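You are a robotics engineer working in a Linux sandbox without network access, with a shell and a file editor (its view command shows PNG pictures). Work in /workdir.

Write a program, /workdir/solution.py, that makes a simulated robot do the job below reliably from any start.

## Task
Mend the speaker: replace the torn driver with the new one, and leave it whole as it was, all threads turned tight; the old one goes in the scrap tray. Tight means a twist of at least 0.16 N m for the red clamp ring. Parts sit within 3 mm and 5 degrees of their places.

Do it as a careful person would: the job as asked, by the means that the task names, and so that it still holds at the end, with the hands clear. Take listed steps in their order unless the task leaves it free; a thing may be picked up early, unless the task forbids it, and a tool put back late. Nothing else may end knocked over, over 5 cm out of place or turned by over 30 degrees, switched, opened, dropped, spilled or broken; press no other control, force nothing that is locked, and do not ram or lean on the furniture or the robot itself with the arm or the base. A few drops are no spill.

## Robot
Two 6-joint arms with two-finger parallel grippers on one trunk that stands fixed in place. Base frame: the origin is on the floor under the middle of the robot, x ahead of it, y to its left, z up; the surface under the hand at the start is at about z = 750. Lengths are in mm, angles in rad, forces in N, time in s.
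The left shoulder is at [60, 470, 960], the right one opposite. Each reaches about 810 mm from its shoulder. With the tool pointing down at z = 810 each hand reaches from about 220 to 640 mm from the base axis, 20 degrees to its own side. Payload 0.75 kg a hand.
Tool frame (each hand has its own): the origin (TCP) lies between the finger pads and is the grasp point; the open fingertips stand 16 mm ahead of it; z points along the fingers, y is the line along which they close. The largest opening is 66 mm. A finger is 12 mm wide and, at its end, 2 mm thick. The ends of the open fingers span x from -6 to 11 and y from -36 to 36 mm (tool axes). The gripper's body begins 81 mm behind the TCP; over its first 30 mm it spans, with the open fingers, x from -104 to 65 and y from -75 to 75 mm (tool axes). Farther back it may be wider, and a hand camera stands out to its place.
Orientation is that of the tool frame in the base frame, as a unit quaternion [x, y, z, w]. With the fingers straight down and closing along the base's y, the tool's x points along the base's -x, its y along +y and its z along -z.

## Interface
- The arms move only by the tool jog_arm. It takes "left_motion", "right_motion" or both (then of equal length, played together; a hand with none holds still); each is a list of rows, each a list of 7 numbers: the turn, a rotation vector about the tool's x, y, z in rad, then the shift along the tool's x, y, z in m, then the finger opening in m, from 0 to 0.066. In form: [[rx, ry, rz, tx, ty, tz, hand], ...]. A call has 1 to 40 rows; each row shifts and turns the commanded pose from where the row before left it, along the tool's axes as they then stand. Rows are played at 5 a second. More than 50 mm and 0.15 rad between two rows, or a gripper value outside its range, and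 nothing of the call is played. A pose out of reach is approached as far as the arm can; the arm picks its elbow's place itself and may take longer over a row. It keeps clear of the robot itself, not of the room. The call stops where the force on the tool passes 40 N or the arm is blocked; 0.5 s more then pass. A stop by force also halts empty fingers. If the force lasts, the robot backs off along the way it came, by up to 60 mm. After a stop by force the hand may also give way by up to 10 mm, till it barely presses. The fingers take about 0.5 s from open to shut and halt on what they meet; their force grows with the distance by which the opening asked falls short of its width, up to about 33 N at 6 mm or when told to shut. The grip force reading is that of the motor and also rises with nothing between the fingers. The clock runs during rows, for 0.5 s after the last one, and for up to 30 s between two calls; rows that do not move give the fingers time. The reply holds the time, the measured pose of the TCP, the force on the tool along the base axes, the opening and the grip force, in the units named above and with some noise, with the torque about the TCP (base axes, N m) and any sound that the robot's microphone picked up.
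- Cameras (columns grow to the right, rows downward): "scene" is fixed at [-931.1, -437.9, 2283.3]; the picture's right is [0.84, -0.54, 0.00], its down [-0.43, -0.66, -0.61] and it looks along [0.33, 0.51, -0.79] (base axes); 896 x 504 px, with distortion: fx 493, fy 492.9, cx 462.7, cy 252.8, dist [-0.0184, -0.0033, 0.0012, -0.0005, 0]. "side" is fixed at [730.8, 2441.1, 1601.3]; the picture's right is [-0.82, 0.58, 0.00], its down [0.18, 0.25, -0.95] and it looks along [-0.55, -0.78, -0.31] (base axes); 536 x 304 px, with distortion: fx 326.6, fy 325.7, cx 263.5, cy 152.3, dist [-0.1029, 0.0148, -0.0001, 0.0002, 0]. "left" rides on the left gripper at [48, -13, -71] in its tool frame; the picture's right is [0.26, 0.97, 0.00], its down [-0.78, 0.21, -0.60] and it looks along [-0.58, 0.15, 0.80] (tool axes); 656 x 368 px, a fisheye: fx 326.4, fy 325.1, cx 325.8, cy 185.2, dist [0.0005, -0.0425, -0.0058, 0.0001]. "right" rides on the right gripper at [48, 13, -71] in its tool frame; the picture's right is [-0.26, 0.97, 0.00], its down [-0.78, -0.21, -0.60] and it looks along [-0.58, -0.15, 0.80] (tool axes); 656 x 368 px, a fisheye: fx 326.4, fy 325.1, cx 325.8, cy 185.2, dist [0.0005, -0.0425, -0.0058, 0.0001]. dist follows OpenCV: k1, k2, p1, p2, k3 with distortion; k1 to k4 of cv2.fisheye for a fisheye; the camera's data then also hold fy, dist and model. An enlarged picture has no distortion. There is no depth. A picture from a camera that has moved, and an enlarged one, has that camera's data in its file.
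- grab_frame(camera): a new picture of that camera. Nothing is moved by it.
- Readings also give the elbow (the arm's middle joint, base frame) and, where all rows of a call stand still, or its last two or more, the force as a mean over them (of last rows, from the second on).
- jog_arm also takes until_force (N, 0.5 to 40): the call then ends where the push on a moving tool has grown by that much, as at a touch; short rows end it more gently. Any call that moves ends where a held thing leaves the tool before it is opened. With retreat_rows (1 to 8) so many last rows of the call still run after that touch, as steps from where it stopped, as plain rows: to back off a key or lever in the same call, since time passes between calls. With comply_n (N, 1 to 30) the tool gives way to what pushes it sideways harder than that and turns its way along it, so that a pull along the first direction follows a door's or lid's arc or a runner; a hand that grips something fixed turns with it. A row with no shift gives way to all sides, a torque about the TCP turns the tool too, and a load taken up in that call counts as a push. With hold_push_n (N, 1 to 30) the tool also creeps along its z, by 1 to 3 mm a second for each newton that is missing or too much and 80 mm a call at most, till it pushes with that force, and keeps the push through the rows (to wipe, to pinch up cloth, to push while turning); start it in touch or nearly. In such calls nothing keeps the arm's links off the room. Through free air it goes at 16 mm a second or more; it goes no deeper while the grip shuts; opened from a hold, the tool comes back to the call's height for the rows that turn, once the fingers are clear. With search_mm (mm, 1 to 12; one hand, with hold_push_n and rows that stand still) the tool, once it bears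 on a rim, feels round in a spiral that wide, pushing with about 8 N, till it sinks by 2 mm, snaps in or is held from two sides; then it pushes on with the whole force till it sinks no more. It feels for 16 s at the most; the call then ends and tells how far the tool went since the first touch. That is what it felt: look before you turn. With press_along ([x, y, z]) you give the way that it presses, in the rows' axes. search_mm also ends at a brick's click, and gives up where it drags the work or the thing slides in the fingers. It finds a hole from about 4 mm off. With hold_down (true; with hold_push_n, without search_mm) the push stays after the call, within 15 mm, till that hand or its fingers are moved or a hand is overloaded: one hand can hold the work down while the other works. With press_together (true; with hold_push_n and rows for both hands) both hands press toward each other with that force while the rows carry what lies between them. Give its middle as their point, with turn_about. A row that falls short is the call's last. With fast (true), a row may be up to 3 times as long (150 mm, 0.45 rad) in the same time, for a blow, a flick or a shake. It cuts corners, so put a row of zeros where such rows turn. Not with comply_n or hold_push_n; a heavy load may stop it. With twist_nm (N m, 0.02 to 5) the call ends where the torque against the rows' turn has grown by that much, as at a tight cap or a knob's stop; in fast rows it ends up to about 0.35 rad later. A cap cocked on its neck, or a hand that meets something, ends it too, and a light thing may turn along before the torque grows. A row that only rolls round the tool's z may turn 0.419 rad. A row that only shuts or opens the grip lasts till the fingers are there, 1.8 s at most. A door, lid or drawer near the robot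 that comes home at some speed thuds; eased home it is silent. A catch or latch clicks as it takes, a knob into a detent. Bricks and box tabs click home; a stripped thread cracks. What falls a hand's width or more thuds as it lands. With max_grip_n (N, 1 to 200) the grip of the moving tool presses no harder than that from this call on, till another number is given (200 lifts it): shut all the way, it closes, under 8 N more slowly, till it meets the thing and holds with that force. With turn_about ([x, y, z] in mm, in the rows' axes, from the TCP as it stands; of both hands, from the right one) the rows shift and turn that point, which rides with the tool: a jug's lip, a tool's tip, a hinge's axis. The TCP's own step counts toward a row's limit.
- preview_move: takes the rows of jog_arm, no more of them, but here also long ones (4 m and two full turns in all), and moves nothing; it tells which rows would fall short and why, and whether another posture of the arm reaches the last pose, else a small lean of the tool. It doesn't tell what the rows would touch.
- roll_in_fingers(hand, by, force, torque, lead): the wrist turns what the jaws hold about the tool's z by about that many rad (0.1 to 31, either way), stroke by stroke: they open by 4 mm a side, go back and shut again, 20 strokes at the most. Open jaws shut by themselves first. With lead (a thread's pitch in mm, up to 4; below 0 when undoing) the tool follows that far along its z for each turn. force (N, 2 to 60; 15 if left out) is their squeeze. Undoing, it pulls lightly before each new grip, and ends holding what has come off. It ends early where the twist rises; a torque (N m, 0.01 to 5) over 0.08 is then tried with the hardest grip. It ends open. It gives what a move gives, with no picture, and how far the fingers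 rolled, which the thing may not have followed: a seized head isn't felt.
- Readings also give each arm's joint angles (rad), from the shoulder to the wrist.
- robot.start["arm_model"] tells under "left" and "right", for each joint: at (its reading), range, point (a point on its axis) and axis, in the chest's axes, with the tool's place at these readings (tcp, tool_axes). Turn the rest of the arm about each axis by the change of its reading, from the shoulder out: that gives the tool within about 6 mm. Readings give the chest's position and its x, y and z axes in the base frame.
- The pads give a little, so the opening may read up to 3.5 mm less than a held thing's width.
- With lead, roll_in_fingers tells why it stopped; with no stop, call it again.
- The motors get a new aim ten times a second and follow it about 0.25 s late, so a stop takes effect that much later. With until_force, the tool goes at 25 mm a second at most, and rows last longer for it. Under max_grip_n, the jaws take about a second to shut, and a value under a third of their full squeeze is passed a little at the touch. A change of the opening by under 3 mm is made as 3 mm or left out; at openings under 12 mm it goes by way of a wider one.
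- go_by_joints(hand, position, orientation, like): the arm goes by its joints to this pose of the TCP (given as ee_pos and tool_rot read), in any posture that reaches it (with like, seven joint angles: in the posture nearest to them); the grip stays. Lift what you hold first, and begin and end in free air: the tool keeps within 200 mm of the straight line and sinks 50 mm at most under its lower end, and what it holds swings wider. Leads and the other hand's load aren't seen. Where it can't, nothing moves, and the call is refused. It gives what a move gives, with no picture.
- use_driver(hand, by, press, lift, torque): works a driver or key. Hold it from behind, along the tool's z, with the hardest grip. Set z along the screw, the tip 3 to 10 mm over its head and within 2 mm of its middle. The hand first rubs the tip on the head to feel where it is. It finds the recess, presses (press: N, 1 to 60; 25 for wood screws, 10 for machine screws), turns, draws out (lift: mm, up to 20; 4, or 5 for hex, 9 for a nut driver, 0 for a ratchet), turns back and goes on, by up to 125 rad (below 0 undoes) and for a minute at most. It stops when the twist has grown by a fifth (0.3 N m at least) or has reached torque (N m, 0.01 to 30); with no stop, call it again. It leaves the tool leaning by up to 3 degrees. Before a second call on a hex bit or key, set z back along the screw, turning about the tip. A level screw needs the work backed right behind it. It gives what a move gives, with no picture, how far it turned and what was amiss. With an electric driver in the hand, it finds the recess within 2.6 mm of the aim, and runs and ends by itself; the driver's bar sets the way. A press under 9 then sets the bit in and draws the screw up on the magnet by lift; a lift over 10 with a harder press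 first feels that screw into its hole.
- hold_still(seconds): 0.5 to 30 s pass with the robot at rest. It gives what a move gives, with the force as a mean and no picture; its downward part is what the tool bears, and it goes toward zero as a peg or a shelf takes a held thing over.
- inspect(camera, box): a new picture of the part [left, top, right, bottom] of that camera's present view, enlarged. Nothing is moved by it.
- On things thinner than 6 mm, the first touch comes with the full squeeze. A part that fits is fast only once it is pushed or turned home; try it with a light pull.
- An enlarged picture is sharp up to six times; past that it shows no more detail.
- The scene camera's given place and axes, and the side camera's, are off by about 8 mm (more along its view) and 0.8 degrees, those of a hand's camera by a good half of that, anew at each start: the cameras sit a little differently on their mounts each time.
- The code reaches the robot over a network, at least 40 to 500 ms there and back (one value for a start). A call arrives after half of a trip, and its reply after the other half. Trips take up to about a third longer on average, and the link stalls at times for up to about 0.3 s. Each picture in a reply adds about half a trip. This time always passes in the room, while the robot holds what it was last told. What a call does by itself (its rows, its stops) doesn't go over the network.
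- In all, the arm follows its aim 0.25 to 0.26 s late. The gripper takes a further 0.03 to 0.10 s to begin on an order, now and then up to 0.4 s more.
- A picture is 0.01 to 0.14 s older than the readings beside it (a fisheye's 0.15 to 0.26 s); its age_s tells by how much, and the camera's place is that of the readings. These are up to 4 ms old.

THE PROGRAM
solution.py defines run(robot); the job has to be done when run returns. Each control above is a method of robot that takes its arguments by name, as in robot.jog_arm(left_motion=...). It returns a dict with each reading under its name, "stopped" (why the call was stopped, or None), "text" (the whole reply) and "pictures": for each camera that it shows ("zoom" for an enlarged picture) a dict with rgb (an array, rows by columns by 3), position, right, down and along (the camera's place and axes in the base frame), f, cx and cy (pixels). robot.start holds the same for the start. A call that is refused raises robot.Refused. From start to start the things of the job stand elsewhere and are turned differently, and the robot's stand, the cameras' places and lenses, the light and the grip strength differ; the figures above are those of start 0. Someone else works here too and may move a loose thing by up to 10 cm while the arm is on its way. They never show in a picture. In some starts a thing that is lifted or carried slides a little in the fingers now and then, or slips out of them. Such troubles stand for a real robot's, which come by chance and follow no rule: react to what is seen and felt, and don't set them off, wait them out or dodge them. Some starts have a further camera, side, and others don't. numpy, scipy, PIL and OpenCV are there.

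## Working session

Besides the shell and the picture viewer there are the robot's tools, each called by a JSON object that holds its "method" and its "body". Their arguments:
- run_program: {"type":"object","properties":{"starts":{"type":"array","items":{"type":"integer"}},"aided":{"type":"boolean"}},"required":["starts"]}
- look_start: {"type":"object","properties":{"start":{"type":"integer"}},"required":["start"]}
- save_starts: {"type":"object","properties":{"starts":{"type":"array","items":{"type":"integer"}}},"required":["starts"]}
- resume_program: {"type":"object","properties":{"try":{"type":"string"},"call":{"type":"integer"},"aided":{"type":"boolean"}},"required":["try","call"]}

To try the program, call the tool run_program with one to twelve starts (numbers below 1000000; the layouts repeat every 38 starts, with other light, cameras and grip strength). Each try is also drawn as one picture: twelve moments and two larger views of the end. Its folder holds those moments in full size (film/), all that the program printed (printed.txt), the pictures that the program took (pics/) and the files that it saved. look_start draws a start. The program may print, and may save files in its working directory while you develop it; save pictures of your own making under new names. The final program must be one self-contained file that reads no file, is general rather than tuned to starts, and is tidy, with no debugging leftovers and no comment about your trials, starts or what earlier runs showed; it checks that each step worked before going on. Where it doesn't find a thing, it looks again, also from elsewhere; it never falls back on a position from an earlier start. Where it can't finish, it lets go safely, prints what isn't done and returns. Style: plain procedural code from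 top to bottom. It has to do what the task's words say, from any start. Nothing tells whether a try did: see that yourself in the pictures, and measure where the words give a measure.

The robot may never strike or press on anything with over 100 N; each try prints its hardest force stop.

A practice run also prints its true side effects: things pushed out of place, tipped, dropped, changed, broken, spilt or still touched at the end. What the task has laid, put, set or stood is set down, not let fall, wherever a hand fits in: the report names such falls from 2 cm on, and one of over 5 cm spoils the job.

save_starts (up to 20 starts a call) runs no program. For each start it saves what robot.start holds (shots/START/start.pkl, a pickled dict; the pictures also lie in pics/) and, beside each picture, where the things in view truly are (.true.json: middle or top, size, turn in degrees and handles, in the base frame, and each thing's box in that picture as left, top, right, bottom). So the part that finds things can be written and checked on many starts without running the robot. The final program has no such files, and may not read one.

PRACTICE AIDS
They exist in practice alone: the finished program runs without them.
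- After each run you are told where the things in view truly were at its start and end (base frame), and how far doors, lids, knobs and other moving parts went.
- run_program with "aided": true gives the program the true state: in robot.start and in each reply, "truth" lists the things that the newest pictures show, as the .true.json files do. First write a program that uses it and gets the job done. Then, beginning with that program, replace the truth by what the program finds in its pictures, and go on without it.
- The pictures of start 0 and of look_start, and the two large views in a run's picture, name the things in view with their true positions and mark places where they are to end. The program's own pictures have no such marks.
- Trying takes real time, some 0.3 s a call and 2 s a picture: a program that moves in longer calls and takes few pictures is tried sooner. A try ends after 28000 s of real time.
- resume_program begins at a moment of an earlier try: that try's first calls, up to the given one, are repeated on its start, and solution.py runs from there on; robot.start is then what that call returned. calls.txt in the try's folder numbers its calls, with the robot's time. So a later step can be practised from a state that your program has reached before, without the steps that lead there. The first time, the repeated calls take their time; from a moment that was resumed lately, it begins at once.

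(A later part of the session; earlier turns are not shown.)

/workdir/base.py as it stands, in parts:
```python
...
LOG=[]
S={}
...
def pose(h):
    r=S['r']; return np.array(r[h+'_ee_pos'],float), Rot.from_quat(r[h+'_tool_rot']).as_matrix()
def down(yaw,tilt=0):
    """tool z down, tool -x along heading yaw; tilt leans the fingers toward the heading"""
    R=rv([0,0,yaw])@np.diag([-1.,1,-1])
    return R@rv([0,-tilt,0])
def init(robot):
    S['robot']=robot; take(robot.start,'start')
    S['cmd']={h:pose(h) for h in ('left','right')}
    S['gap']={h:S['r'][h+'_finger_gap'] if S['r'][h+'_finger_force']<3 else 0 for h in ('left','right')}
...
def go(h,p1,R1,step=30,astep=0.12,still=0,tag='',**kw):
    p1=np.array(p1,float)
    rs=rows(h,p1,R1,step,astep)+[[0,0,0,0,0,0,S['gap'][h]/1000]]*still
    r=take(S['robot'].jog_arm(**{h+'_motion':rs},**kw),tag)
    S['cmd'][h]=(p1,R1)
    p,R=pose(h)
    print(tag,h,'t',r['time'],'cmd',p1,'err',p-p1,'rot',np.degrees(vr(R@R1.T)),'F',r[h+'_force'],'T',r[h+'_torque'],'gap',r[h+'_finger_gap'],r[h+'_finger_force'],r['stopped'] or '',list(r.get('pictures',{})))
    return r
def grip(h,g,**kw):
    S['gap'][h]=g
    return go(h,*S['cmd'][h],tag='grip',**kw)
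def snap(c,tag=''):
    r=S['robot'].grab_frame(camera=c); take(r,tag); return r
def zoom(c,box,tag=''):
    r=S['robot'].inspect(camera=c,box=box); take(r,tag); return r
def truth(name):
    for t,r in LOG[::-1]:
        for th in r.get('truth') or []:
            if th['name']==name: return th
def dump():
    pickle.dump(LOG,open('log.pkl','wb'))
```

```bash
cd /workdir; cat > mont.py <<'EOF'
import sys,cv2,numpy as np
# usage: mont.py out cols scale files...
out,cols,sc=sys.argv[1],int(sys.argv[2]),float(sys.argv[3]); ims=[]
for f in sys.argv[4:]:
    im=cv2.imread(f); im=cv2.resize(im,None,fx=sc,fy=sc,interpolation=cv2.INTER_AREA if sc<1 else cv2.INTER_CUBIC)
    cv2.putText(im,'/'.join(f.split('/')[-3::2])[:-4],(3,12),0,0.4,(0,255,255),1); ims.append(im)
h=max(i.shape[0] for i in ims); w=max(i.shape[1] for i in ims)
rows=-(-len(ims)//cols); M=np.zeros((rows*h,cols*w,3),np.uint8)
for k,im in enumerate(ims): M[k//cols*h:k//cols*h+im.shape[0],k%cols*w:k%cols*w+im.shape[1]]=im
cv2.imwrite(out,M)
EOF
P=runs/004_start0/pics; python3 mont.py tmp/m.png 2 1 $P/006_left.png $P/009_left.png $P/054_left.png $P/056_left.png $P/058_left.png $P/060_left.png
```

```text
(no output)
```

View /workdir/tmp/m.png

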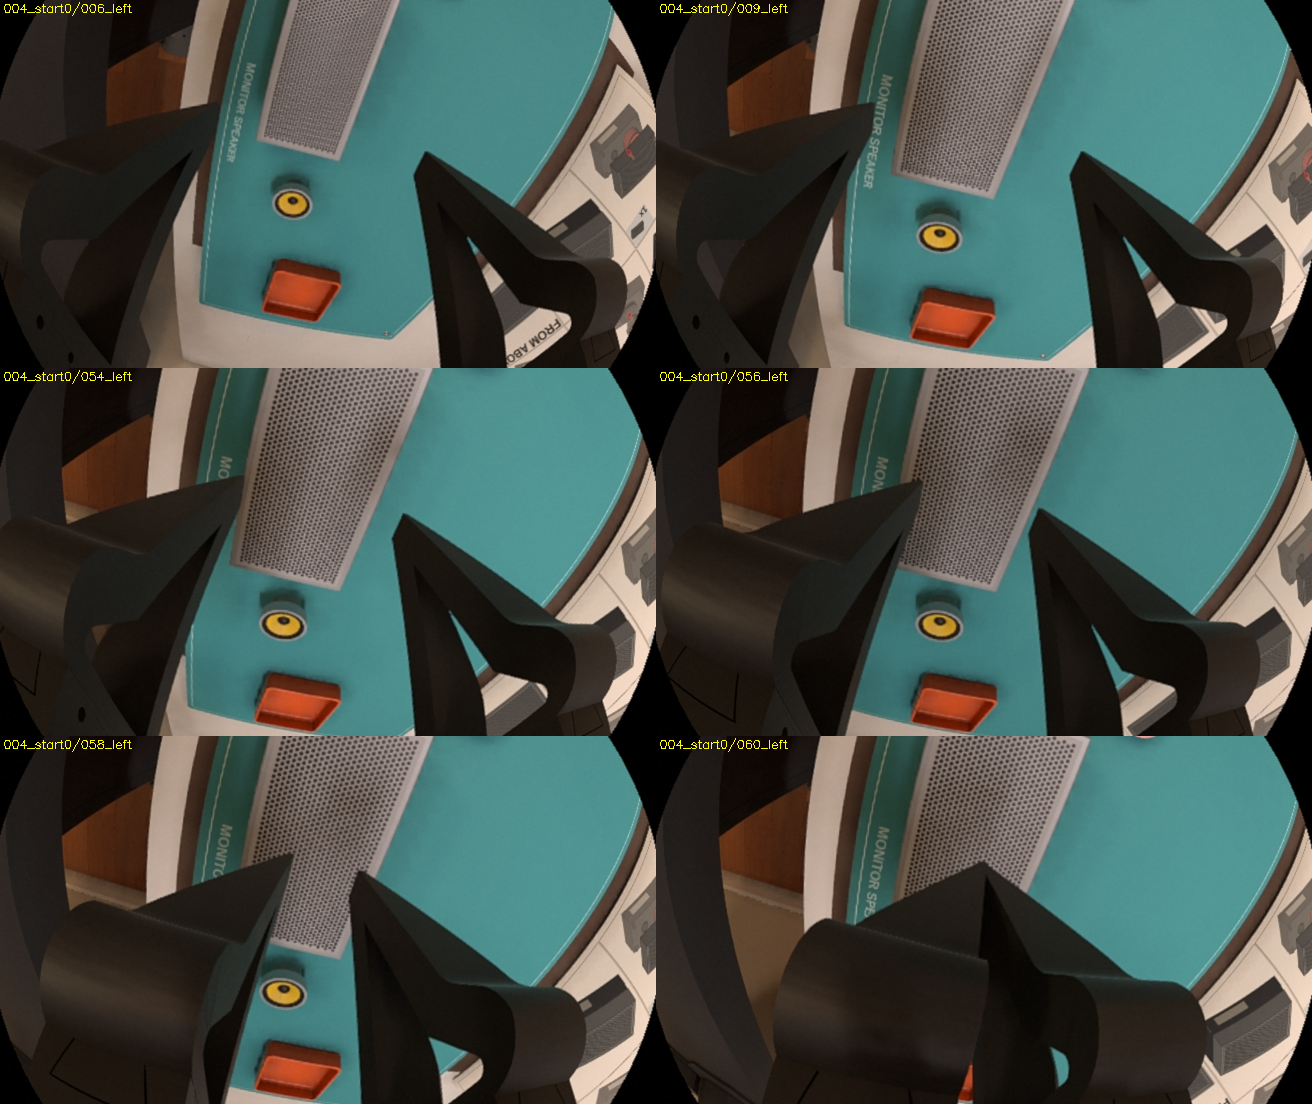

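```bash
cd /workdir; cat > cam.py <<'EOF'
import numpy as np, cv2, json, pickle
from scipy.spatial.transform import Rotation as Rot
np.set_printoptions(precision=2, suppress=True, linewidth=170)
def load(path):
    p=json.load(open(path[:-4]+'.json')); 
    for k in ('position','right','down','along'): p[k]=np.array(p[k])
    p['rgb']=cv2.imread(path)[:,:,::-1].copy(); return p
def camR(p):
    U,_,Vt=np.linalg.svd(np.array([p['right'],p['down'],p['along']]).T); return U@Vt
def pix(p,X):
    X=np.atleast_2d(X)
    if p.get('model')=='fisheye':
        r=np.hypot(X[:,0],X[:,1])+1e-9; th=np.arctan2(r,X[:,2]); k=p['dist']; t2=th*th
        s=th*(1+t2*(k[0]+t2*(k[1]+t2*(k[2]+t2*k[3]))))/r
    else: s=1/X[:,2]
    return np.c_[p['cx']+p['f']*X[:,0]*s,p['cy']+p.get('fy',p['f'])*X[:,1]*s]
def ray(p,uv):
    uv=np.atleast_2d(uv).astype(float)
    x=(uv[:,0]-p['cx'])/p['f']; y=(uv[:,1]-p['cy'])/p.get('fy',p['f'])
    if p.get('model')=='fisheye':
        d=np.hypot(x,y)+1e-9; th=d.copy(); k=p['dist']
        for _ in range(12):
            t2=th*th; th=d/(1+t2*(k[0]+t2*(k[1]+t2*(k[2]+t2*k[3]))))
        return np.c_[x/d*np.sin(th),y/d*np.sin(th),np.cos(th)]
    v=np.c_[x,y,np.ones_like(x)]; return v/np.linalg.norm(v,axis=1)[:,None]
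def proj(p,P): return pix(p,(np.atleast_2d(P)-p['position'])@camR(p))
def onz(p,uv,z):
    d=ray(p,uv)@camR(p).T; return p['position']+d*((z-p['position'][2])/d[:,2])[:,None]
EOF
python3 -c "
from cam import *
for f,uv in (('006',[[258,141],[339,160],[291,203]]),('009',[[236,175],[339,199],[283,236]])):
    p=load(f'runs/004_start0/pics/{f}_left.png')
    print(onz(p,uv[:2],813), onz(p,uv[2],781))
"
cat > e2.py <<'EOF'
def settle(h,p,R,n=3):
    c=np.array(p,float)
    for k in range(n):
        go(h,c,R,tag='settle'); e=pose(h)[0]-p; c=c-0.7*e
def run(robot):
    init(robot)
    try:
        g=truth('grey speaker grille')
        c=np.array(g['centre']); yaw=np.radians(g['yaw'])
        r=go('right',[330,-200,960],down(1.0,0.5),tag='park')
        R=down(yaw)
        go('left',c+[0,0,130],R,tag='over')
        settle('left',c+[0,0,45],R)
        snap('left'); snap('right')
    finally: dump()
EOF
cat base.py e2.py > solution.py
```

```text
[[328.4    6.91 813.  ]
 [385.48   7.92 813.  ]] [[366.26 -66.4  781.  ]]
[[327.11  11.16 813.  ]
 [383.77  11.06 813.  ]] [[364.78 -60.19 781.  ]]
```

{"method": "run_program", "body": {"starts": [0], "aided": true}}

```text
start 0: the program ran to its end; ended at 9 s after 7 calls; force stops 0; side effects: none; picture: runs/005_start0/film.png
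truly, at the start (base frame, mm): black speaker housing middle [356.0, 71.0, 777.0], turned -88.0 degrees; new driver middle [371.0, -64.0, 769.0], turned -63.0 degrees; grey speaker grille middle [356.0, 71.0, 800.0], turned -88.0 degrees; scrap top [418.0, -215.0, 761.0], turned -90.0 degrees; teal kit board middle [448.0, -5.0, 758.0], turned -90.0 degrees; scrap tray middle [418.0, -215.0, 768.0], turned -90.0 degrees
truly, at the end (base frame, mm): black speaker housing middle [356.0, 71.0, 777.0], turned -88.0 degrees; new driver middle [371.0, -64.0, 769.0], turned -63.0 degrees; grey speaker grille middle [356.0, 71.0, 800.0], turned -88.0 degrees; scrap top [418.0, -215.0, 761.0], turned -90.0 degrees; teal kit board middle [448.0, -5.0, 758.0], turned -90.0 degrees; scrap tray middle [418.0, -215.0, 768.0], turned -90.0 degrees; leaflet middle [738.0, -5.0, 883.0], turned -90.0 degrees
park right t 2.6 cmd [ 330. -200.  960.] err [ 0.2  1.4 -3.2] rot [-0.33  0.55 -0.24] F [8.1, 8.0, 0.2] T [-0.2, 0.18, 0.05] gap 66.0 0.0  []
over left t 5.8 cmd [356.  71. 930.] err [-0.3  2.5  3.7] rot [ 0.   -0.16  0.43] F [-10.3, 12.6, -3.5] T [0.05, -0.02, 0.02] gap 66.0 0.0  []
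settle left t 7.0 cmd [356.  71. 845.] err [ 2.3 -2.   9.6] rot [-0.56 -0.58  0.11] F [1.9, -3.2, 4.3] T [0.18, 0.08, -0.04] gap 66.0 0.1  []
settle left t 7.8 cmd [354.39  72.4  838.28] err [ 2.31 -2.2   8.72] rot [-0.56 -0.58  0.11] F [2.0, -2.9, 4.3] T [0.22, 0.14, 0.02] gap 66.0 0.1  []
settle left t 8.6 cmd [353.9   72.96 836.88] err [ 3.   -2.46  8.82] rot [-0.64 -0.66  0.11] F [2.2, -2.3, 4.8] T [0.24, 0.17, 0.0] gap 66.0 0.0  []
```

```bash
cd /workdir; P=runs/005_start0/pics; python3 mont.py tmp/m.png 2 1 $P/00[1-9]_*.png
```

```text
(no output)
```

View /workdir/tmp/m.png

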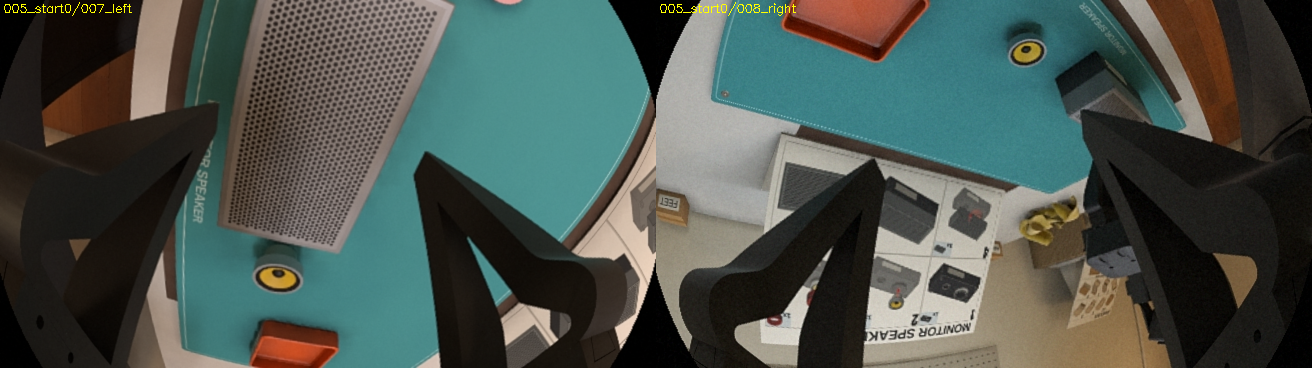

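```bash
cd /workdir; cat > e2.py <<'EOF'
def settle(h,p,R,n=3):
    c=np.array(p,float)
    for k in range(n):
        go(h,c,R,tag='settle'); e=pose(h)[0]-p; c=c-0.7*e
def show():
    for n in ('black speaker housing','grey speaker grille','red clamp ring','torn driver','new driver'):
        t=truth(n)
        if t: print('   ',{k:v for k,v in t.items() if k!='box'})
def run(robot):
    init(robot)
    try:
        g=truth('grey speaker grille')
        c=np.array(g['centre']); yaw=np.radians(g['yaw'])
        r=go('right',[330,-200,900],down(1.4,0.3),tag='park')
        R=down(yaw)
        go('left',c+[0,0,130],R,tag='over')
        go('left',c+[-2,2,36],R,tag='over')
        go('left',c+[-2,2,0],R,step=5,tag='down')
        snap('left'); snap('right')
        r=grip('left',0); print(r['text'])
        for k in range(12):
            r=go('left',c+[-2,2,4+4*k],R,tag='up',still=2); show()
            print([l for l in r['text'].split('\n') if not l.startswith(('left_','right_','chest','time'))])
        snap('left'); snap('right'); show()
        zoom('scene',[620,200,740,300])
    finally: dump()
EOF
cat base.py e2.py > solution.py
```

```text
(no output)
```

{"method": "run_program", "body": {"starts": [0], "aided": true}}

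```text
start 0: the program ran to its end; ended at 26 s after 22 calls; force stops 0; side effects: sp grille is still touched; picture: runs/006_start0/film.png
truly, at the start (base frame, mm): black speaker housing middle [356.0, 71.0, 777.0], turned -88.0 degrees; new driver middle [371.0, -64.0, 769.0], turned -63.0 degrees; grey speaker grille middle [356.0, 71.0, 800.0], turned -88.0 degrees; scrap top [418.0, -215.0, 761.0], turned -90.0 degrees; teal kit board middle [448.0, -5.0, 758.0], turned -90.0 degrees; scrap tray middle [418.0, -215.0, 768.0], turned -90.0 degrees
truly, at the end (base frame, mm): black speaker housing middle [350.0, 80.0, 795.0], turned -87.0 degrees; new driver middle [371.0, -64.0, 769.0], turned -63.0 degrees; grey speaker grille middle [351.0, 80.0, 818.0], turned -87.0 degrees; scrap top [418.0, -215.0, 761.0], turned -90.0 degrees; teal kit board middle [448.0, -5.0, 758.0], turned -90.0 degrees; scrap tray middle [418.0, -215.0, 768.0], turned -90.0 degrees; leaflet middle [738.0, -5.0, 883.0], turned -90.0 degrees
ft joints allow a turn about the tool's z of: [2.443, -3.665]"]
up left t 23.6 cmd [354.  73. 840.] err [ -4.2   5.9 -22.1] rot [ 2.17  1.25 -0.06] F [-1.3, 0.6, -9.6] T [-0.26, -0.14, 0.01] gap 59.1 32.6  []
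    {'name': 'black speaker housing', 'centre': [350.0, 81.0, 786.0], 'size': [120.0, 60.0, 40.0], 'yaw': -87.0, 'tilt': 2, 'foot_top_z': [764.0, 809.0]}
    {'name': 'grey speaker grille', 'centre': [350.0, 80.0, 809.0], 'size': [120.0, 60.0, 26.0], 'yaw': -87.0, 'tilt': 2, 'foot_top_z': [794.0, 825.0]}
    {'name': 'new driver', 'centre': [371.0, -64.0, 769.0], 'size': [36.0, 36.0, 24.0], 'yaw': -63.0, 'tilt': 0, 'foot_top_z': [757.0, 781.0]}
["left joints allow a turn about the tool's z of: [2.443, -3.665]"]
up left t 24.8 cmd [354.  73. 844.] err [ -4.1   6.3 -21.9] rot [ 2.17  1.25 -0.06] F [-0.3, 0.5, -9.4] T [-0.24, -0.13, 0.01] gap 59.1 32.5  []
    {'name': 'black speaker housing', 'centre': [349.0, 81.0, 790.0], 'size': [120.0, 60.0, 40.0], 'yaw': -87.0, 'tilt': 2, 'foot_top_z': [768.0, 813.0]}
    {'name': 'grey speaker grille', 'centre': [350.0, 80.0, 814.0], 'size': [120.0, 60.0, 26.0], 'yaw': -87.0, 'tilt': 2, 'foot_top_z': [798.0, 829.0]}
    {'name': 'new driver', 'centre': [371.0, -64.0, 769.0], 'size': [36.0, 36.0, 24.0], 'yaw': -63.0, 'tilt': 0, 'foot_top_z': [757.0, 781.0]}
["left joints allow a turn about the tool's z of: [2.443, -3.665]"]
up left t 25.9 cmd [354.  73. 848.] err [ -3.6   5.7 -22.1] rot [ 2.17  1.25 -0.06] F [-1.0, 0.6, -10.1] T [-0.27, -0.15, 0.01] gap 59.1 32.8  []
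    {'name': 'black speaker housing', 'centre': [350.0, 80.0, 794.0], 'size': [120.0, 60.0, 40.0], 'yaw': -87.0, 'tilt': 2, 'foot_top_z': [772.0, 817.0]}
    {'name': 'grey speaker grille', 'centre': [351.0, 80.0, 817.0], 'size': [120.0, 60.0, 26.0], 'yaw': -87.0, 'tilt': 2, 'foot_top_z': [802.0, 833.0]}
    {'name': 'new driver', 'centre': [371.0, -64.0, 769.0], 'size': [36.0, 36.0, 24.0], 'yaw': -63.0, 'tilt': 0, 'foot_top_z': [757.0, 781.0]}
["left joints allow a turn about the tool's z of: [2.443, -3.665]"]
    {'name': 'black speaker housing', 'centre': [350.0, 80.0, 794.0], 'size': [120.0, 60.0, 40.0], 'yaw': -87.0, 'tilt': 2, 'foot_top_z': [772.0, 817.0]}
    {'name': 'grey speaker grille', 'centre': [351.0, 80.0, 817.0], 'size': [120.0, 60.0, 26.0], 'yaw': -87.0, 'tilt': 2, 'foot_top_z': [802.0, 833.0]}
    {'name': 'new driver', 'centre': [371.0, -64.0, 769.0], 'size': [36.0, 36.0, 24.0], 'yaw': -63.0, 'tilt': 0, 'foot_top_z': [757.0, 781.0]}
```

```bash
cd /workdir; grep -E "^(up|grip|down|over)" runs/006_start0/printed.txt | cut -c1-170; P=runs/006_start0/pics; python3 mont.py tmp/m.png 2 0.8 $P/0[0-9][1-9]_*.png
```

```text
over left t 6.4 cmd [356.  71. 930.] err [0.2 1.7 3.5] rot [-0.24 -0.25  0.43] F [-10.6, 12.8, -3.9] T [-0.1, -0.09, 0.03] gap 66.0 0.0  []
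over left t 7.8 cmd [354.  73. 836.] err [ 2.3 -1.7  9.2] rot [-0.72 -0.58  0.11] F [2.6, -1.7, 4.6] T [0.21, 0.12, -0.03] gap 66.0 0.0  []
down left t 10.0 cmd [354.  73. 800.] err [ 3.  -3.3  9. ] rot [-0.72 -0.58 -0.06] F [1.0, -3.0, 4.0] T [0.24, 0.15, 0.02] gap 66.0 0.2  []
grip left t 11.7 cmd [354.  73. 800.] err [ 2.6 -3.6  8.6] rot [-0.72 -0.58 -0.06] F [2.7, -4.0, 10.7] T [0.33, 0.35, 0.02] gap 59.1 32.6  []
up left t 12.9 cmd [354.  73. 804.] err [ 2.6 -3.6  4.7] rot [-0.72 -0.58 -0.06] F [2.5, -1.6, 5.2] T [-0.1, 0.03, 0.0] gap 59.1 32.6  []
up left t 14.1 cmd [354.  73. 808.] err [ 2.2 -3.   0.8] rot [-0.48 -0.49 -0.06] F [3.7, -3.4, -0.4] T [-0.42, -0.27, -0.02] gap 59.1 32.8  []
up left t 15.3 cmd [354.  73. 812.] err [ 1.3 -1.7 -3.1] rot [-0.16 -0.33 -0.06] F [4.1, -5.6, -2.5] T [-0.43, -0.29, -0.02] gap 59.1 32.9  []
up left t 16.4 cmd [354.  73. 816.] err [ 0.1  0.3 -7. ] rot [ 0.32  0.01 -0.06] F [1.1, -0.9, -4.4] T [-0.43, -0.22, -0.01] gap 59.1 33.0  []
up left t 17.6 cmd [354.  73. 820.] err [ -1.3   1.8 -10.6] rot [ 0.88  0.42 -0.06] F [2.7, -1.3, -5.4] T [-0.35, -0.14, 0.06] gap 59.1 32.8  []
up left t 18.8 cmd [354.  73. 824.] err [ -2.1   3.2 -14.2] rot [ 1.28  0.67 -0.06] F [1.4, 0.3, -6.9] T [-0.26, -0.13, -0.03] gap 59.1 33.1  []
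up left t 20.0 cmd [354.  73. 828.] err [ -2.9   4.2 -17.6] rot [ 1.69  0.92 -0.06] F [2.7, -4.0, -8.1] T [-0.26, -0.1, 0.03] gap 59.1 32.6  []
up left t 21.2 cmd [354.  73. 832.] err [ -4.2   5.4 -20.7] rot [ 1.92  1.17 -0.06] F [1.0, -2.3, -9.4] T [-0.22, -0.14, 0.0] gap 59.1 33.0  []
up left t 22.4 cmd [354.  73. 836.] err [ -4.3   6.1 -21.9] rot [ 2.17  1.25 -0.06] F [-1.2, -1.8, -8.9] T [-0.25, -0.17, 0.01] gap 59.1 33.2  []
up left t 23.6 cmd [354.  73. 840.] err [ -4.2   5.9 -22.1] rot [ 2.17  1.25 -0.06] F [-1.3, 0.6, -9.6] T [-0.26, -0.14, 0.01] gap 59.1 32.6  []
up left t 24.8 cmd [354.  73. 844.] err [ -4.1   6.3 -21.9] rot [ 2.17  1.25 -0.06] F [-0.3, 0.5, -9.4] T [-0.24, -0.13, 0.01] gap 59.1 32.5  []
up left t 25.9 cmd [354.  73. 848.] err [ -3.6   5.7 -22.1] rot [ 2.17  1.25 -0.06] F [-1.0, 0.6, -10.1] T [-0.27, -0.15, 0.01] gap 59.1 32.8  []
```

View /workdir/tmp/m.png

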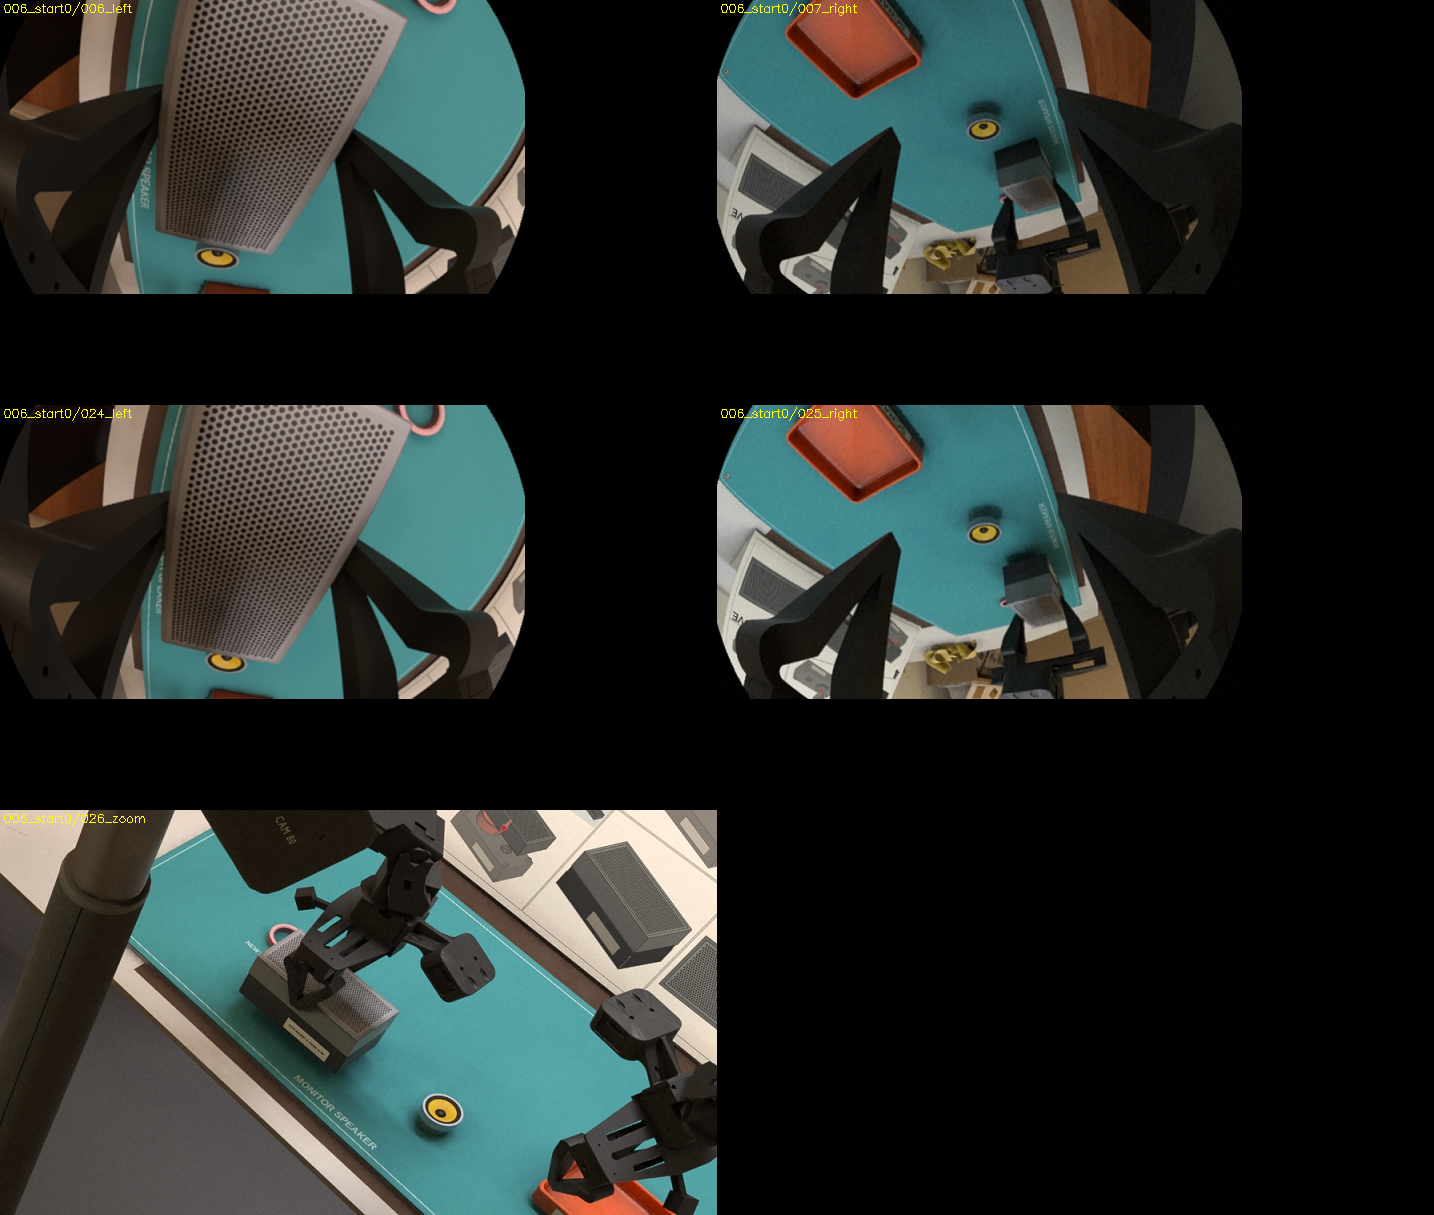

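```bash
cd /workdir; cat > kin.py <<'EOF'
import numpy as np
from scipy.spatial.transform import Rotation as Rot
def rv(v): return Rot.from_rotvec(v).as_matrix()
def vr(R): return Rot.from_matrix(R).as_rotvec()
IDX=[0,1,3,4,5,6]
def mkarm(start,h):
    m=start['arm_model'][h]; o=np.array([0,0,960.])
    ax=np.array(m['axis'])[IDX]; ax/=np.linalg.norm(ax,axis=1)[:,None]
    U,_,Vt=np.linalg.svd(np.array(m['tool_axes']).T)
    return dict(at=np.array(m['at'])[IDX],pt=np.array(m['point'])[IDX]+o,ax=ax,tcp=np.array(m['tcp'])+o,R=U@Vt,rng=np.array(m['range'])[IDX])
def fk(a,q):
    R=np.eye(3);t=np.zeros(3);P=[];A=[]
    for j in range(6):
        P.append(R@a['pt'][j]+t);A.append(R@a['ax'][j])
        r=rv(a['ax'][j]*(q[j]-a['at'][j])); t=R@(a['pt'][j]-r@a['pt'][j])+t; R=R@r
    p=R@a['tcp']+t;P=np.array(P);A=np.array(A)
    return p,R@a['R'],np.vstack([np.cross(A,p-P).T,A.T]),P
def ik(a,p,R,q):
    q=np.array(q,float)
    for _ in range(60):
        p0,R0,J,_=fk(a,q); e=np.r_[p-p0,200*vr(R@R0.T)]; J=J.copy(); J[3:]*=200
        if np.linalg.norm(e)<0.01: break
        d=np.linalg.solve(J.T@J+4*np.eye(6),J.T@e); q=np.clip(q+d*min(1,0.4/np.abs(d).max()),*a['rng'].T)
    return q,np.linalg.norm(e)
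EOF
cat > fit1.py <<'EOF'
import pickle,re,sys
from kin import *
np.set_printoptions(precision=3, suppress=True, linewidth=190)
D=[];T=[]
for run in ('004_start0','006_start0'):
    L=pickle.load(open(f'runs/{run}/log.pkl','rb')); a=mkarm(L[0][1],'left')
    cm={}
    for l in open(f'runs/{run}/printed.txt'):
        m=re.match(r'(\S+) left t (\S+) cmd \[([^\]]*)\]',l)
        if m: cm[float(m[2])]=np.array(m[3].split(),float)
    R=rv([0,0,np.radians(-88)])@np.diag([-1.,1,-1])
    for tag,r in L:
        if r.get('time') in cm:
            q=np.array(r['left_joint angles'])[IDX]; p,Rr,J,_=fk(a,q)
            qc,e=ik(a,cm[r['time']],R,q)
            qm,e=ik(a,np.array(r['left_ee_pos']),Rot.from_quat(r['left_tool_rot']).as_matrix(),q)
            tau=J[:3].T@np.array(r['left_force'])/1000+J[3:].T@np.array(r['left_torque'])
            print(f'{tag:8s}',(p-r['left_ee_pos']).round(1),((qc-q)*1000).round(1),tau.round(2))
            D.append(qc-q);T.append(tau)
D=np.array(D);T=np.array(T)
for j in range(6):
    c=np.polyfit(D[:,j],T[:,j],1); print(j,c,np.std(np.polyval(c,D[:,j])-T[:,j]))
print(q)
EOF
python3 fit1.py
```

```text
over     [-0.3 -0.1 -0.5] [  0.6  12.  -10.8   2.5  -1.  -11. ] [0.34 2.09 5.21 0.18 3.45 0.03]
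same     [-0.3 -0.  -0.2] [ 0.6 11.  -7.8  2.5 -1.  -2. ] [-0.36  1.69  4.58 -0.2   2.96 -0.02]
down     [ 0.3 -0.   0.2] [ 0.6 12.  13.1  2.5 -9.  -1.9] [-0.1  -1.75 -1.8  -0.12 -0.49 -0.02]
step01   [0.1 0.2 0.4] [-1.8 12.1  5.8  2.5 -3.6 -2.3] [ 0.39 -2.21 -0.98  0.12  0.36  0.02]
step01   [-0.6 -0.2  0.1] [-4.2 11.1  0.4  2.5 -1.3 -1.7] [0.8  0.16 2.59 0.27 1.83 0.02]
step01   [-0.3  0.3 -0.1] [-3.6 11.1 -5.   2.5  1.1 -2.1] [ 0.19  1.33  4.27  0.01  2.65 -0.  ]
step01   [-0.4 -0.3  0.2] [-4.  12.2 -6.5  2.5  2.5 -2.5] [ 0.25  1.83  4.76  0.05  2.76 -0.  ]
step01   [-0.4 -0.2  0.3] [-4.4 10.3 -3.   2.5 -1.1 -2.9] [ 0.52  1.73  4.75  0.16  2.79 -0.01]
step01   [-0.1 -0.  -0.3] [-4.8  9.4 -5.5  2.5  1.3 -4.3] [0.3  1.33 4.54 0.06 2.87 0.01]
step0-1  [ 0.1 -0.4  0.3] [-1.4  6.3  4.   2.5 -4.1  0.1] [ 0.   -0.2   1.14 -0.05  1.05 -0.03]
step0-1  [ 0.1 -0.4  0.4] [ 1.   3.2  9.5  2.5 -6.5  2.5] [-0.13 -1.08 -0.35 -0.08  0.31 -0.03]
step0-1  [-0.3  0.3 -0.3] [ 2.4  0.1  9.   2.5 -5.9  2.9] [-0.21 -1.63 -2.49 -0.15 -1.08 -0.03]
step0-1  [-0.3 -0.5  0.2] [ 2.8 -2.9 11.4  2.5 -4.3  5.3] [-0.23 -2.2  -3.01 -0.15 -1.23 -0.04]
step0-1  [-0.4 -0.5  0.4] [ 3.2 -5.9 12.8  2.5 -4.6  6.7] [-0.14 -1.83 -3.12 -0.12 -1.49 -0.04]
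step0-1  [-0.   0.   0.5] [ 3.6 -9.  13.1  2.5 -6.   5.1] [-0.33 -1.24 -2.78 -0.17 -1.56 -0.02]
step11   [ 0.2 -0.3  0.2] [  0.8 -13.   13.2   2.5  -5.1   3.3] [-0.1  -0.94 -3.03 -0.07 -1.79 -0.  ]
step11   [-0.3  0.3 -0.1] [ -1.  -17.   13.3   2.5  -7.1   1.5] [ 0.42 -0.9  -3.4   0.14 -2.09 -0.02]
step11   [-0.2 -0.1 -0. ] [ -2.8 -21.   13.3   2.5  -6.2  -0.3] [ 0.11 -1.11 -3.83  0.04 -2.34  0.03]
step11   [-0.2 -0.1 -0.2] [ -3.7 -24.9  13.3   2.5  -6.2  -2.1] [ 0.45 -0.72 -3.88  0.18 -2.53  0.01]
step11   [-0.3  0.3 -0.7] [ -3.5 -28.9  11.3   2.5  -7.2  -2. ] [ 0.36 -0.22 -4.06  0.13 -2.86  0.02]
step11   [-0.4 -0.1 -1. ] [ -3.4 -32.8  11.2   2.5  -6.2  -1.8] [ 0.34 -0.52 -4.64  0.14 -3.17  0.06]
step1-1  [-0.3 -0.4 -0.1] [ -1.5 -26.9   4.3   2.5  -3.2   0. ] [ 0.14 -0.09 -3.66  0.   -2.7  -0.02]
step1-1  [-0.3 -0.4 -0.2] [  0.3 -22.9  -2.7   2.5  -0.2   1.9] [-0.29  1.31 -0.22 -0.13 -0.81 -0.02]
step1-1  [-0.  -0.3 -0. ] [  2.2 -19.   -7.7   2.5   0.8   3.7] [-0.18  2.61  2.62 -0.17  0.72 -0.04]
step1-1  [-0.7  0.1 -0.6] [  2.  -15.   -5.7   2.5  -0.1   5.5] [ 0.1   2.28  3.31 -0.03  1.39 -0.05]
step1-1  [-0.7  0.1 -0.5] [  1.8 -11.   -9.8   2.5   1.9   5.3] [-0.49  2.37  3.5  -0.21  1.49 -0.04]
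step1-1  [-0.7  0.5 -0.6] [ 2.6 -7.  -9.9  2.5  1.   5.1] [-0.7   1.91  3.34 -0.27  1.58 -0.01]
step21   [-0.2  0.4 -0.5] [ 2.6 -8.9 -4.9  2.5 -0.1  5.1] [-0.03  2.33  3.79 -0.    1.76 -0.02]
step21   [ 0.1  0.1 -0.3] [  2.6 -10.7  -4.9   2.5   1.8   5.1] [-0.26  2.47  3.69 -0.09  1.63 -0.02]
step21   [ 0.3 -0.1  0.9] [  2.6 -10.6  -5.    2.5   0.7   3.1] [-0.06  1.74  2.32 -0.01  0.86 -0.02]
step21   [ 0.4 -0.   0.6] [  2.6 -12.4  -2.    2.5  -0.4   3.1] [-0.62  2.15  3.25 -0.24  1.39 -0.01]
step21   [0.1 0.5 0.3] [  2.6 -14.3  -4.1   2.5   1.6   3.1] [-0.1   1.94  1.64 -0.07  0.27 -0.04]
step21   [0.5 0.  0.3] [  2.6 -16.1  -4.3   2.5   0.5   3.1] [-0.24  2.44  2.89 -0.17  1.01 -0.04]
step2-1  [0.4 0.2 0. ] [  2.6 -14.3  -2.1   2.5  -3.4   3.1] [-0.61  2.01  2.27 -0.24  0.9   0.01]
step2-1  [-0.4 -0.1 -0.2] [  0.6 -12.4  -0.    2.5  -7.4   3.1] [-0.01  1.47  1.69 -0.01  0.84 -0.02]
step2-1  [ 0.1 -0.5  0.5] [  0.6 -10.6   4.    2.5  -9.3   3.1] [ 0.38  1.3   1.24  0.11  0.57 -0.02]
step2-1  [-0.2 -0.6  0.2] [ 0.6 -8.8  6.1  2.5 -6.2  3.1] [ 0.24 -0.12 -0.46  0.09 -0.14 -0.  ]
step2-1  [ 0.  -0.4  0.2] [ 0.6 -6.9  8.1  2.5 -5.1  3.1] [ 0.3  -0.68 -1.01  0.05 -0.34 -0.05]
step2-1  [ 0.1 -0.4  0.3] [ 0.6 -5.  10.1  2.5 -6.   3.1] [-0.5  -0.84 -1.72 -0.2  -0.78 -0.04]
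grip     [-0.1 -0.2 -0.1] [ 0.6 -5.   4.1  2.5  1.   3.1] [-0.06 -1.73 -3.01  0.05 -1.4  -0.03]
grip     [-0. -0. -0.] [ 0.6 -5.   4.1  2.5 -1.   3.1] [ 0.16  0.24  0.11 -0.01 -0.18 -0.03]
grip     [-0.1  0.1 -0.2] [ 0.6 -5.   3.1  2.5  1.   3.1] [ 0.03 -1.22 -2.15  0.06 -0.99  0.02]
grip     [-0.   0.2 -0. ] [ 0.6 -5.   4.1  2.5 -5.9  3.1] [ 0.2   1.75  3.24  0.    1.61 -0.02]
grip     [-0.   0.4 -0.1] [ 0.6 -5.   4.1  2.5 -5.9  3.1] [-0.04 -0.12  0.07  0.07  0.25 -0.02]
over     [0.6 0.2 0.3] [ 2.6 11.  -5.8  2.5  1.  -5. ] [0.38 2.24 5.29 0.16 3.19 0.03]
over     [0.3 0.1 0.3] [ 1.4 14.8  7.8  2.5 -7.4 -3. ] [-0.5  -2.38 -1.97 -0.23 -0.36 -0.03]
down     [-0.4 -0.3  0.2] [-0.6 11.7 13.   1.4 -9.6 -1. ] [ 0.47 -2.17 -1.82  0.16 -0.33  0.02]
grip     [-0.1  0.2  0.1] [-0.6 11.7 11.   1.4 -7.6 -3. ] [ 0.08 -5.59 -4.03  0.12 -0.52  0.02]
up       [-0.   0.3 -0. ] [-0.6  4.6  9.1  2.4  1.5 -3. ] [-0.53 -3.07 -2.4  -0.11 -0.63  0.  ]
up       [ 0.2  0.  -0.1] [-0.6 -2.3  6.9  2.5  8.6 -3. ] [-0.45 -1.05 -2.11 -0.15 -1.48 -0.02]
up       [-0.4 -0.1 -0.2] [-1.6 -9.2  4.6  2.5  8.8 -1. ] [ 0.04 -0.33 -2.28  0.01 -1.9  -0.02]
up       [-0.2 -0.2  0.7] [ -1.6 -14.    2.1   4.5   6.   -1. ] [-0.16  1.49  0.19  0.   -0.76 -0.01]
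up       [ 0.  -0.1  0.3] [ -1.6 -20.6  -0.6   4.5   5.4  -3. ] [-0.75  1.89  0.11 -0.13 -0.91  0.06]
up       [ 0.2 -0.6  0.4] [ -1.6 -27.2  -1.4   4.5   5.8  -3. ] [-0.61  3.01  1.28 -0.2  -0.44 -0.03]
up       [ 0.  -0.3  0.4] [ -1.6 -32.6  -4.5   4.5   6.3  -3. ] [ 0.07  2.97  0.13  0.12 -1.28  0.03]
up       [ 0.7  0.1 -0.2] [ -0.6 -39.   -6.8   4.5   5.9  -3. ] [ 0.28  3.96  1.28  0.12 -0.82  0.  ]
up       [ 0.3  0.2 -0. ] [ -0.6 -39.2 -10.2   4.5   6.6  -3. ] [ 0.98  3.92  1.71  0.39 -0.53  0.01]
up       [ 0.5 -0.1  0.2] [ -0.6 -40.3  -7.9   4.5   5.3  -3. ] [ 0.32  4.56  2.59  0.17 -0.13  0.01]
up       [ 0.   0.1 -0.2] [ -0.6 -39.3 -10.7   4.5   5.1  -3. ] [-0.04  4.38  2.34  0.04 -0.24  0.01]
up       [ 0.2 -0.2  0.3] [ -0.6 -40.1  -7.7   4.5   5.   -3. ] [ 0.21  4.76  2.67  0.13 -0.18  0.01]
0 [-84.899  -0.001] 0.31735454627808773
1 [-72.009  -0.033] 1.7689938402738778
2 [-321.18     0.961] 1.4426318051464795
3 [33.842 -0.101] 0.14099682228485708
4 [50.239  0.1  ] 1.5900234592975295
5 [-4.486 -0.006] 0.019741871463611255
[ 0.934  0.651  1.393 -0.005  1.141 -0.6  ]
```

```bash
cd /workdir
cat > e3.py <<'EOF'
def run(robot):
    init(robot)
    try:
        g=truth('grey speaker grille')
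        c=np.array(g['centre']); yaw=np.radians(g['yaw'])
        rng=np.random.default_rng(int(c[0]))
        arms={h:mkarm(robot.start,h) for h in ('left','right')}
        for h,sg in (('left',1),('right',-1)):
            go(h,[380,sg*300,950],down(-sg*0.5),tag='park')
        for h,sg in (('left',1),('right',-1)):
            go(h,[400,sg*130,900],down(-sg*0.3,-0.35),tag='fing')
            for g_ in (66,40,10):
                grip(h,g_); snap(h,'finger%d'%g_); zoom(h,[190,60,460,230],'finger%d'%g_)
            grip(h,66)
            n=0
            for k in range(400):
                rad=np.arctan2(c[1]-sg*470,c[0]-60)
                hd=rad+rng.uniform(-1.6,1.6); tl=rng.uniform(-0.3,0.2)
                R=down(hd,tl)
                ray=R@np.array([-0.45,0.1*sg,0.88]); d=rng.uniform(170,260)
                p=c+[0,0,13]-d*ray-R@np.array([48,-13*sg,-71])+rng.uniform(-15,15,3)
                if p[2]<865: continue
                q0=np.array(S['r'][h+'_joint angles'])[IDX]
                q,e=ik(arms[h],p,R,q0)
                if e>0.1 or q[2]<0.35: continue
                go(h,p,R,step=20,astep=0.1,still=2,tag='pose'); LOG[-1][1]['cmd']=(h,p,R); snap(h,'pose')
                for m in range(2):
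                    p=p+rng.uniform(-1,1,3)*[30,30,0]+[0,0,25 if m==0 else -25]
                    R=R@rv(rng.uniform(-0.08,0.08,3))
                    q,e=ik(arms[h],p,R,q0)
                    if e>0.1 or q[2]<0.35: break
                    go(h,p,R,step=6,still=2,tag='pose'); LOG[-1][1]['cmd']=(h,p,R); snap(h,'pose')
                n+=1
                if n>=6: break
            go(h,[380,sg*300,950],down(-sg*0.5),tag='park')
    finally: dump()
EOF
cat base.py kin.py e3.py > solution.py
```

```text
(no output)
```

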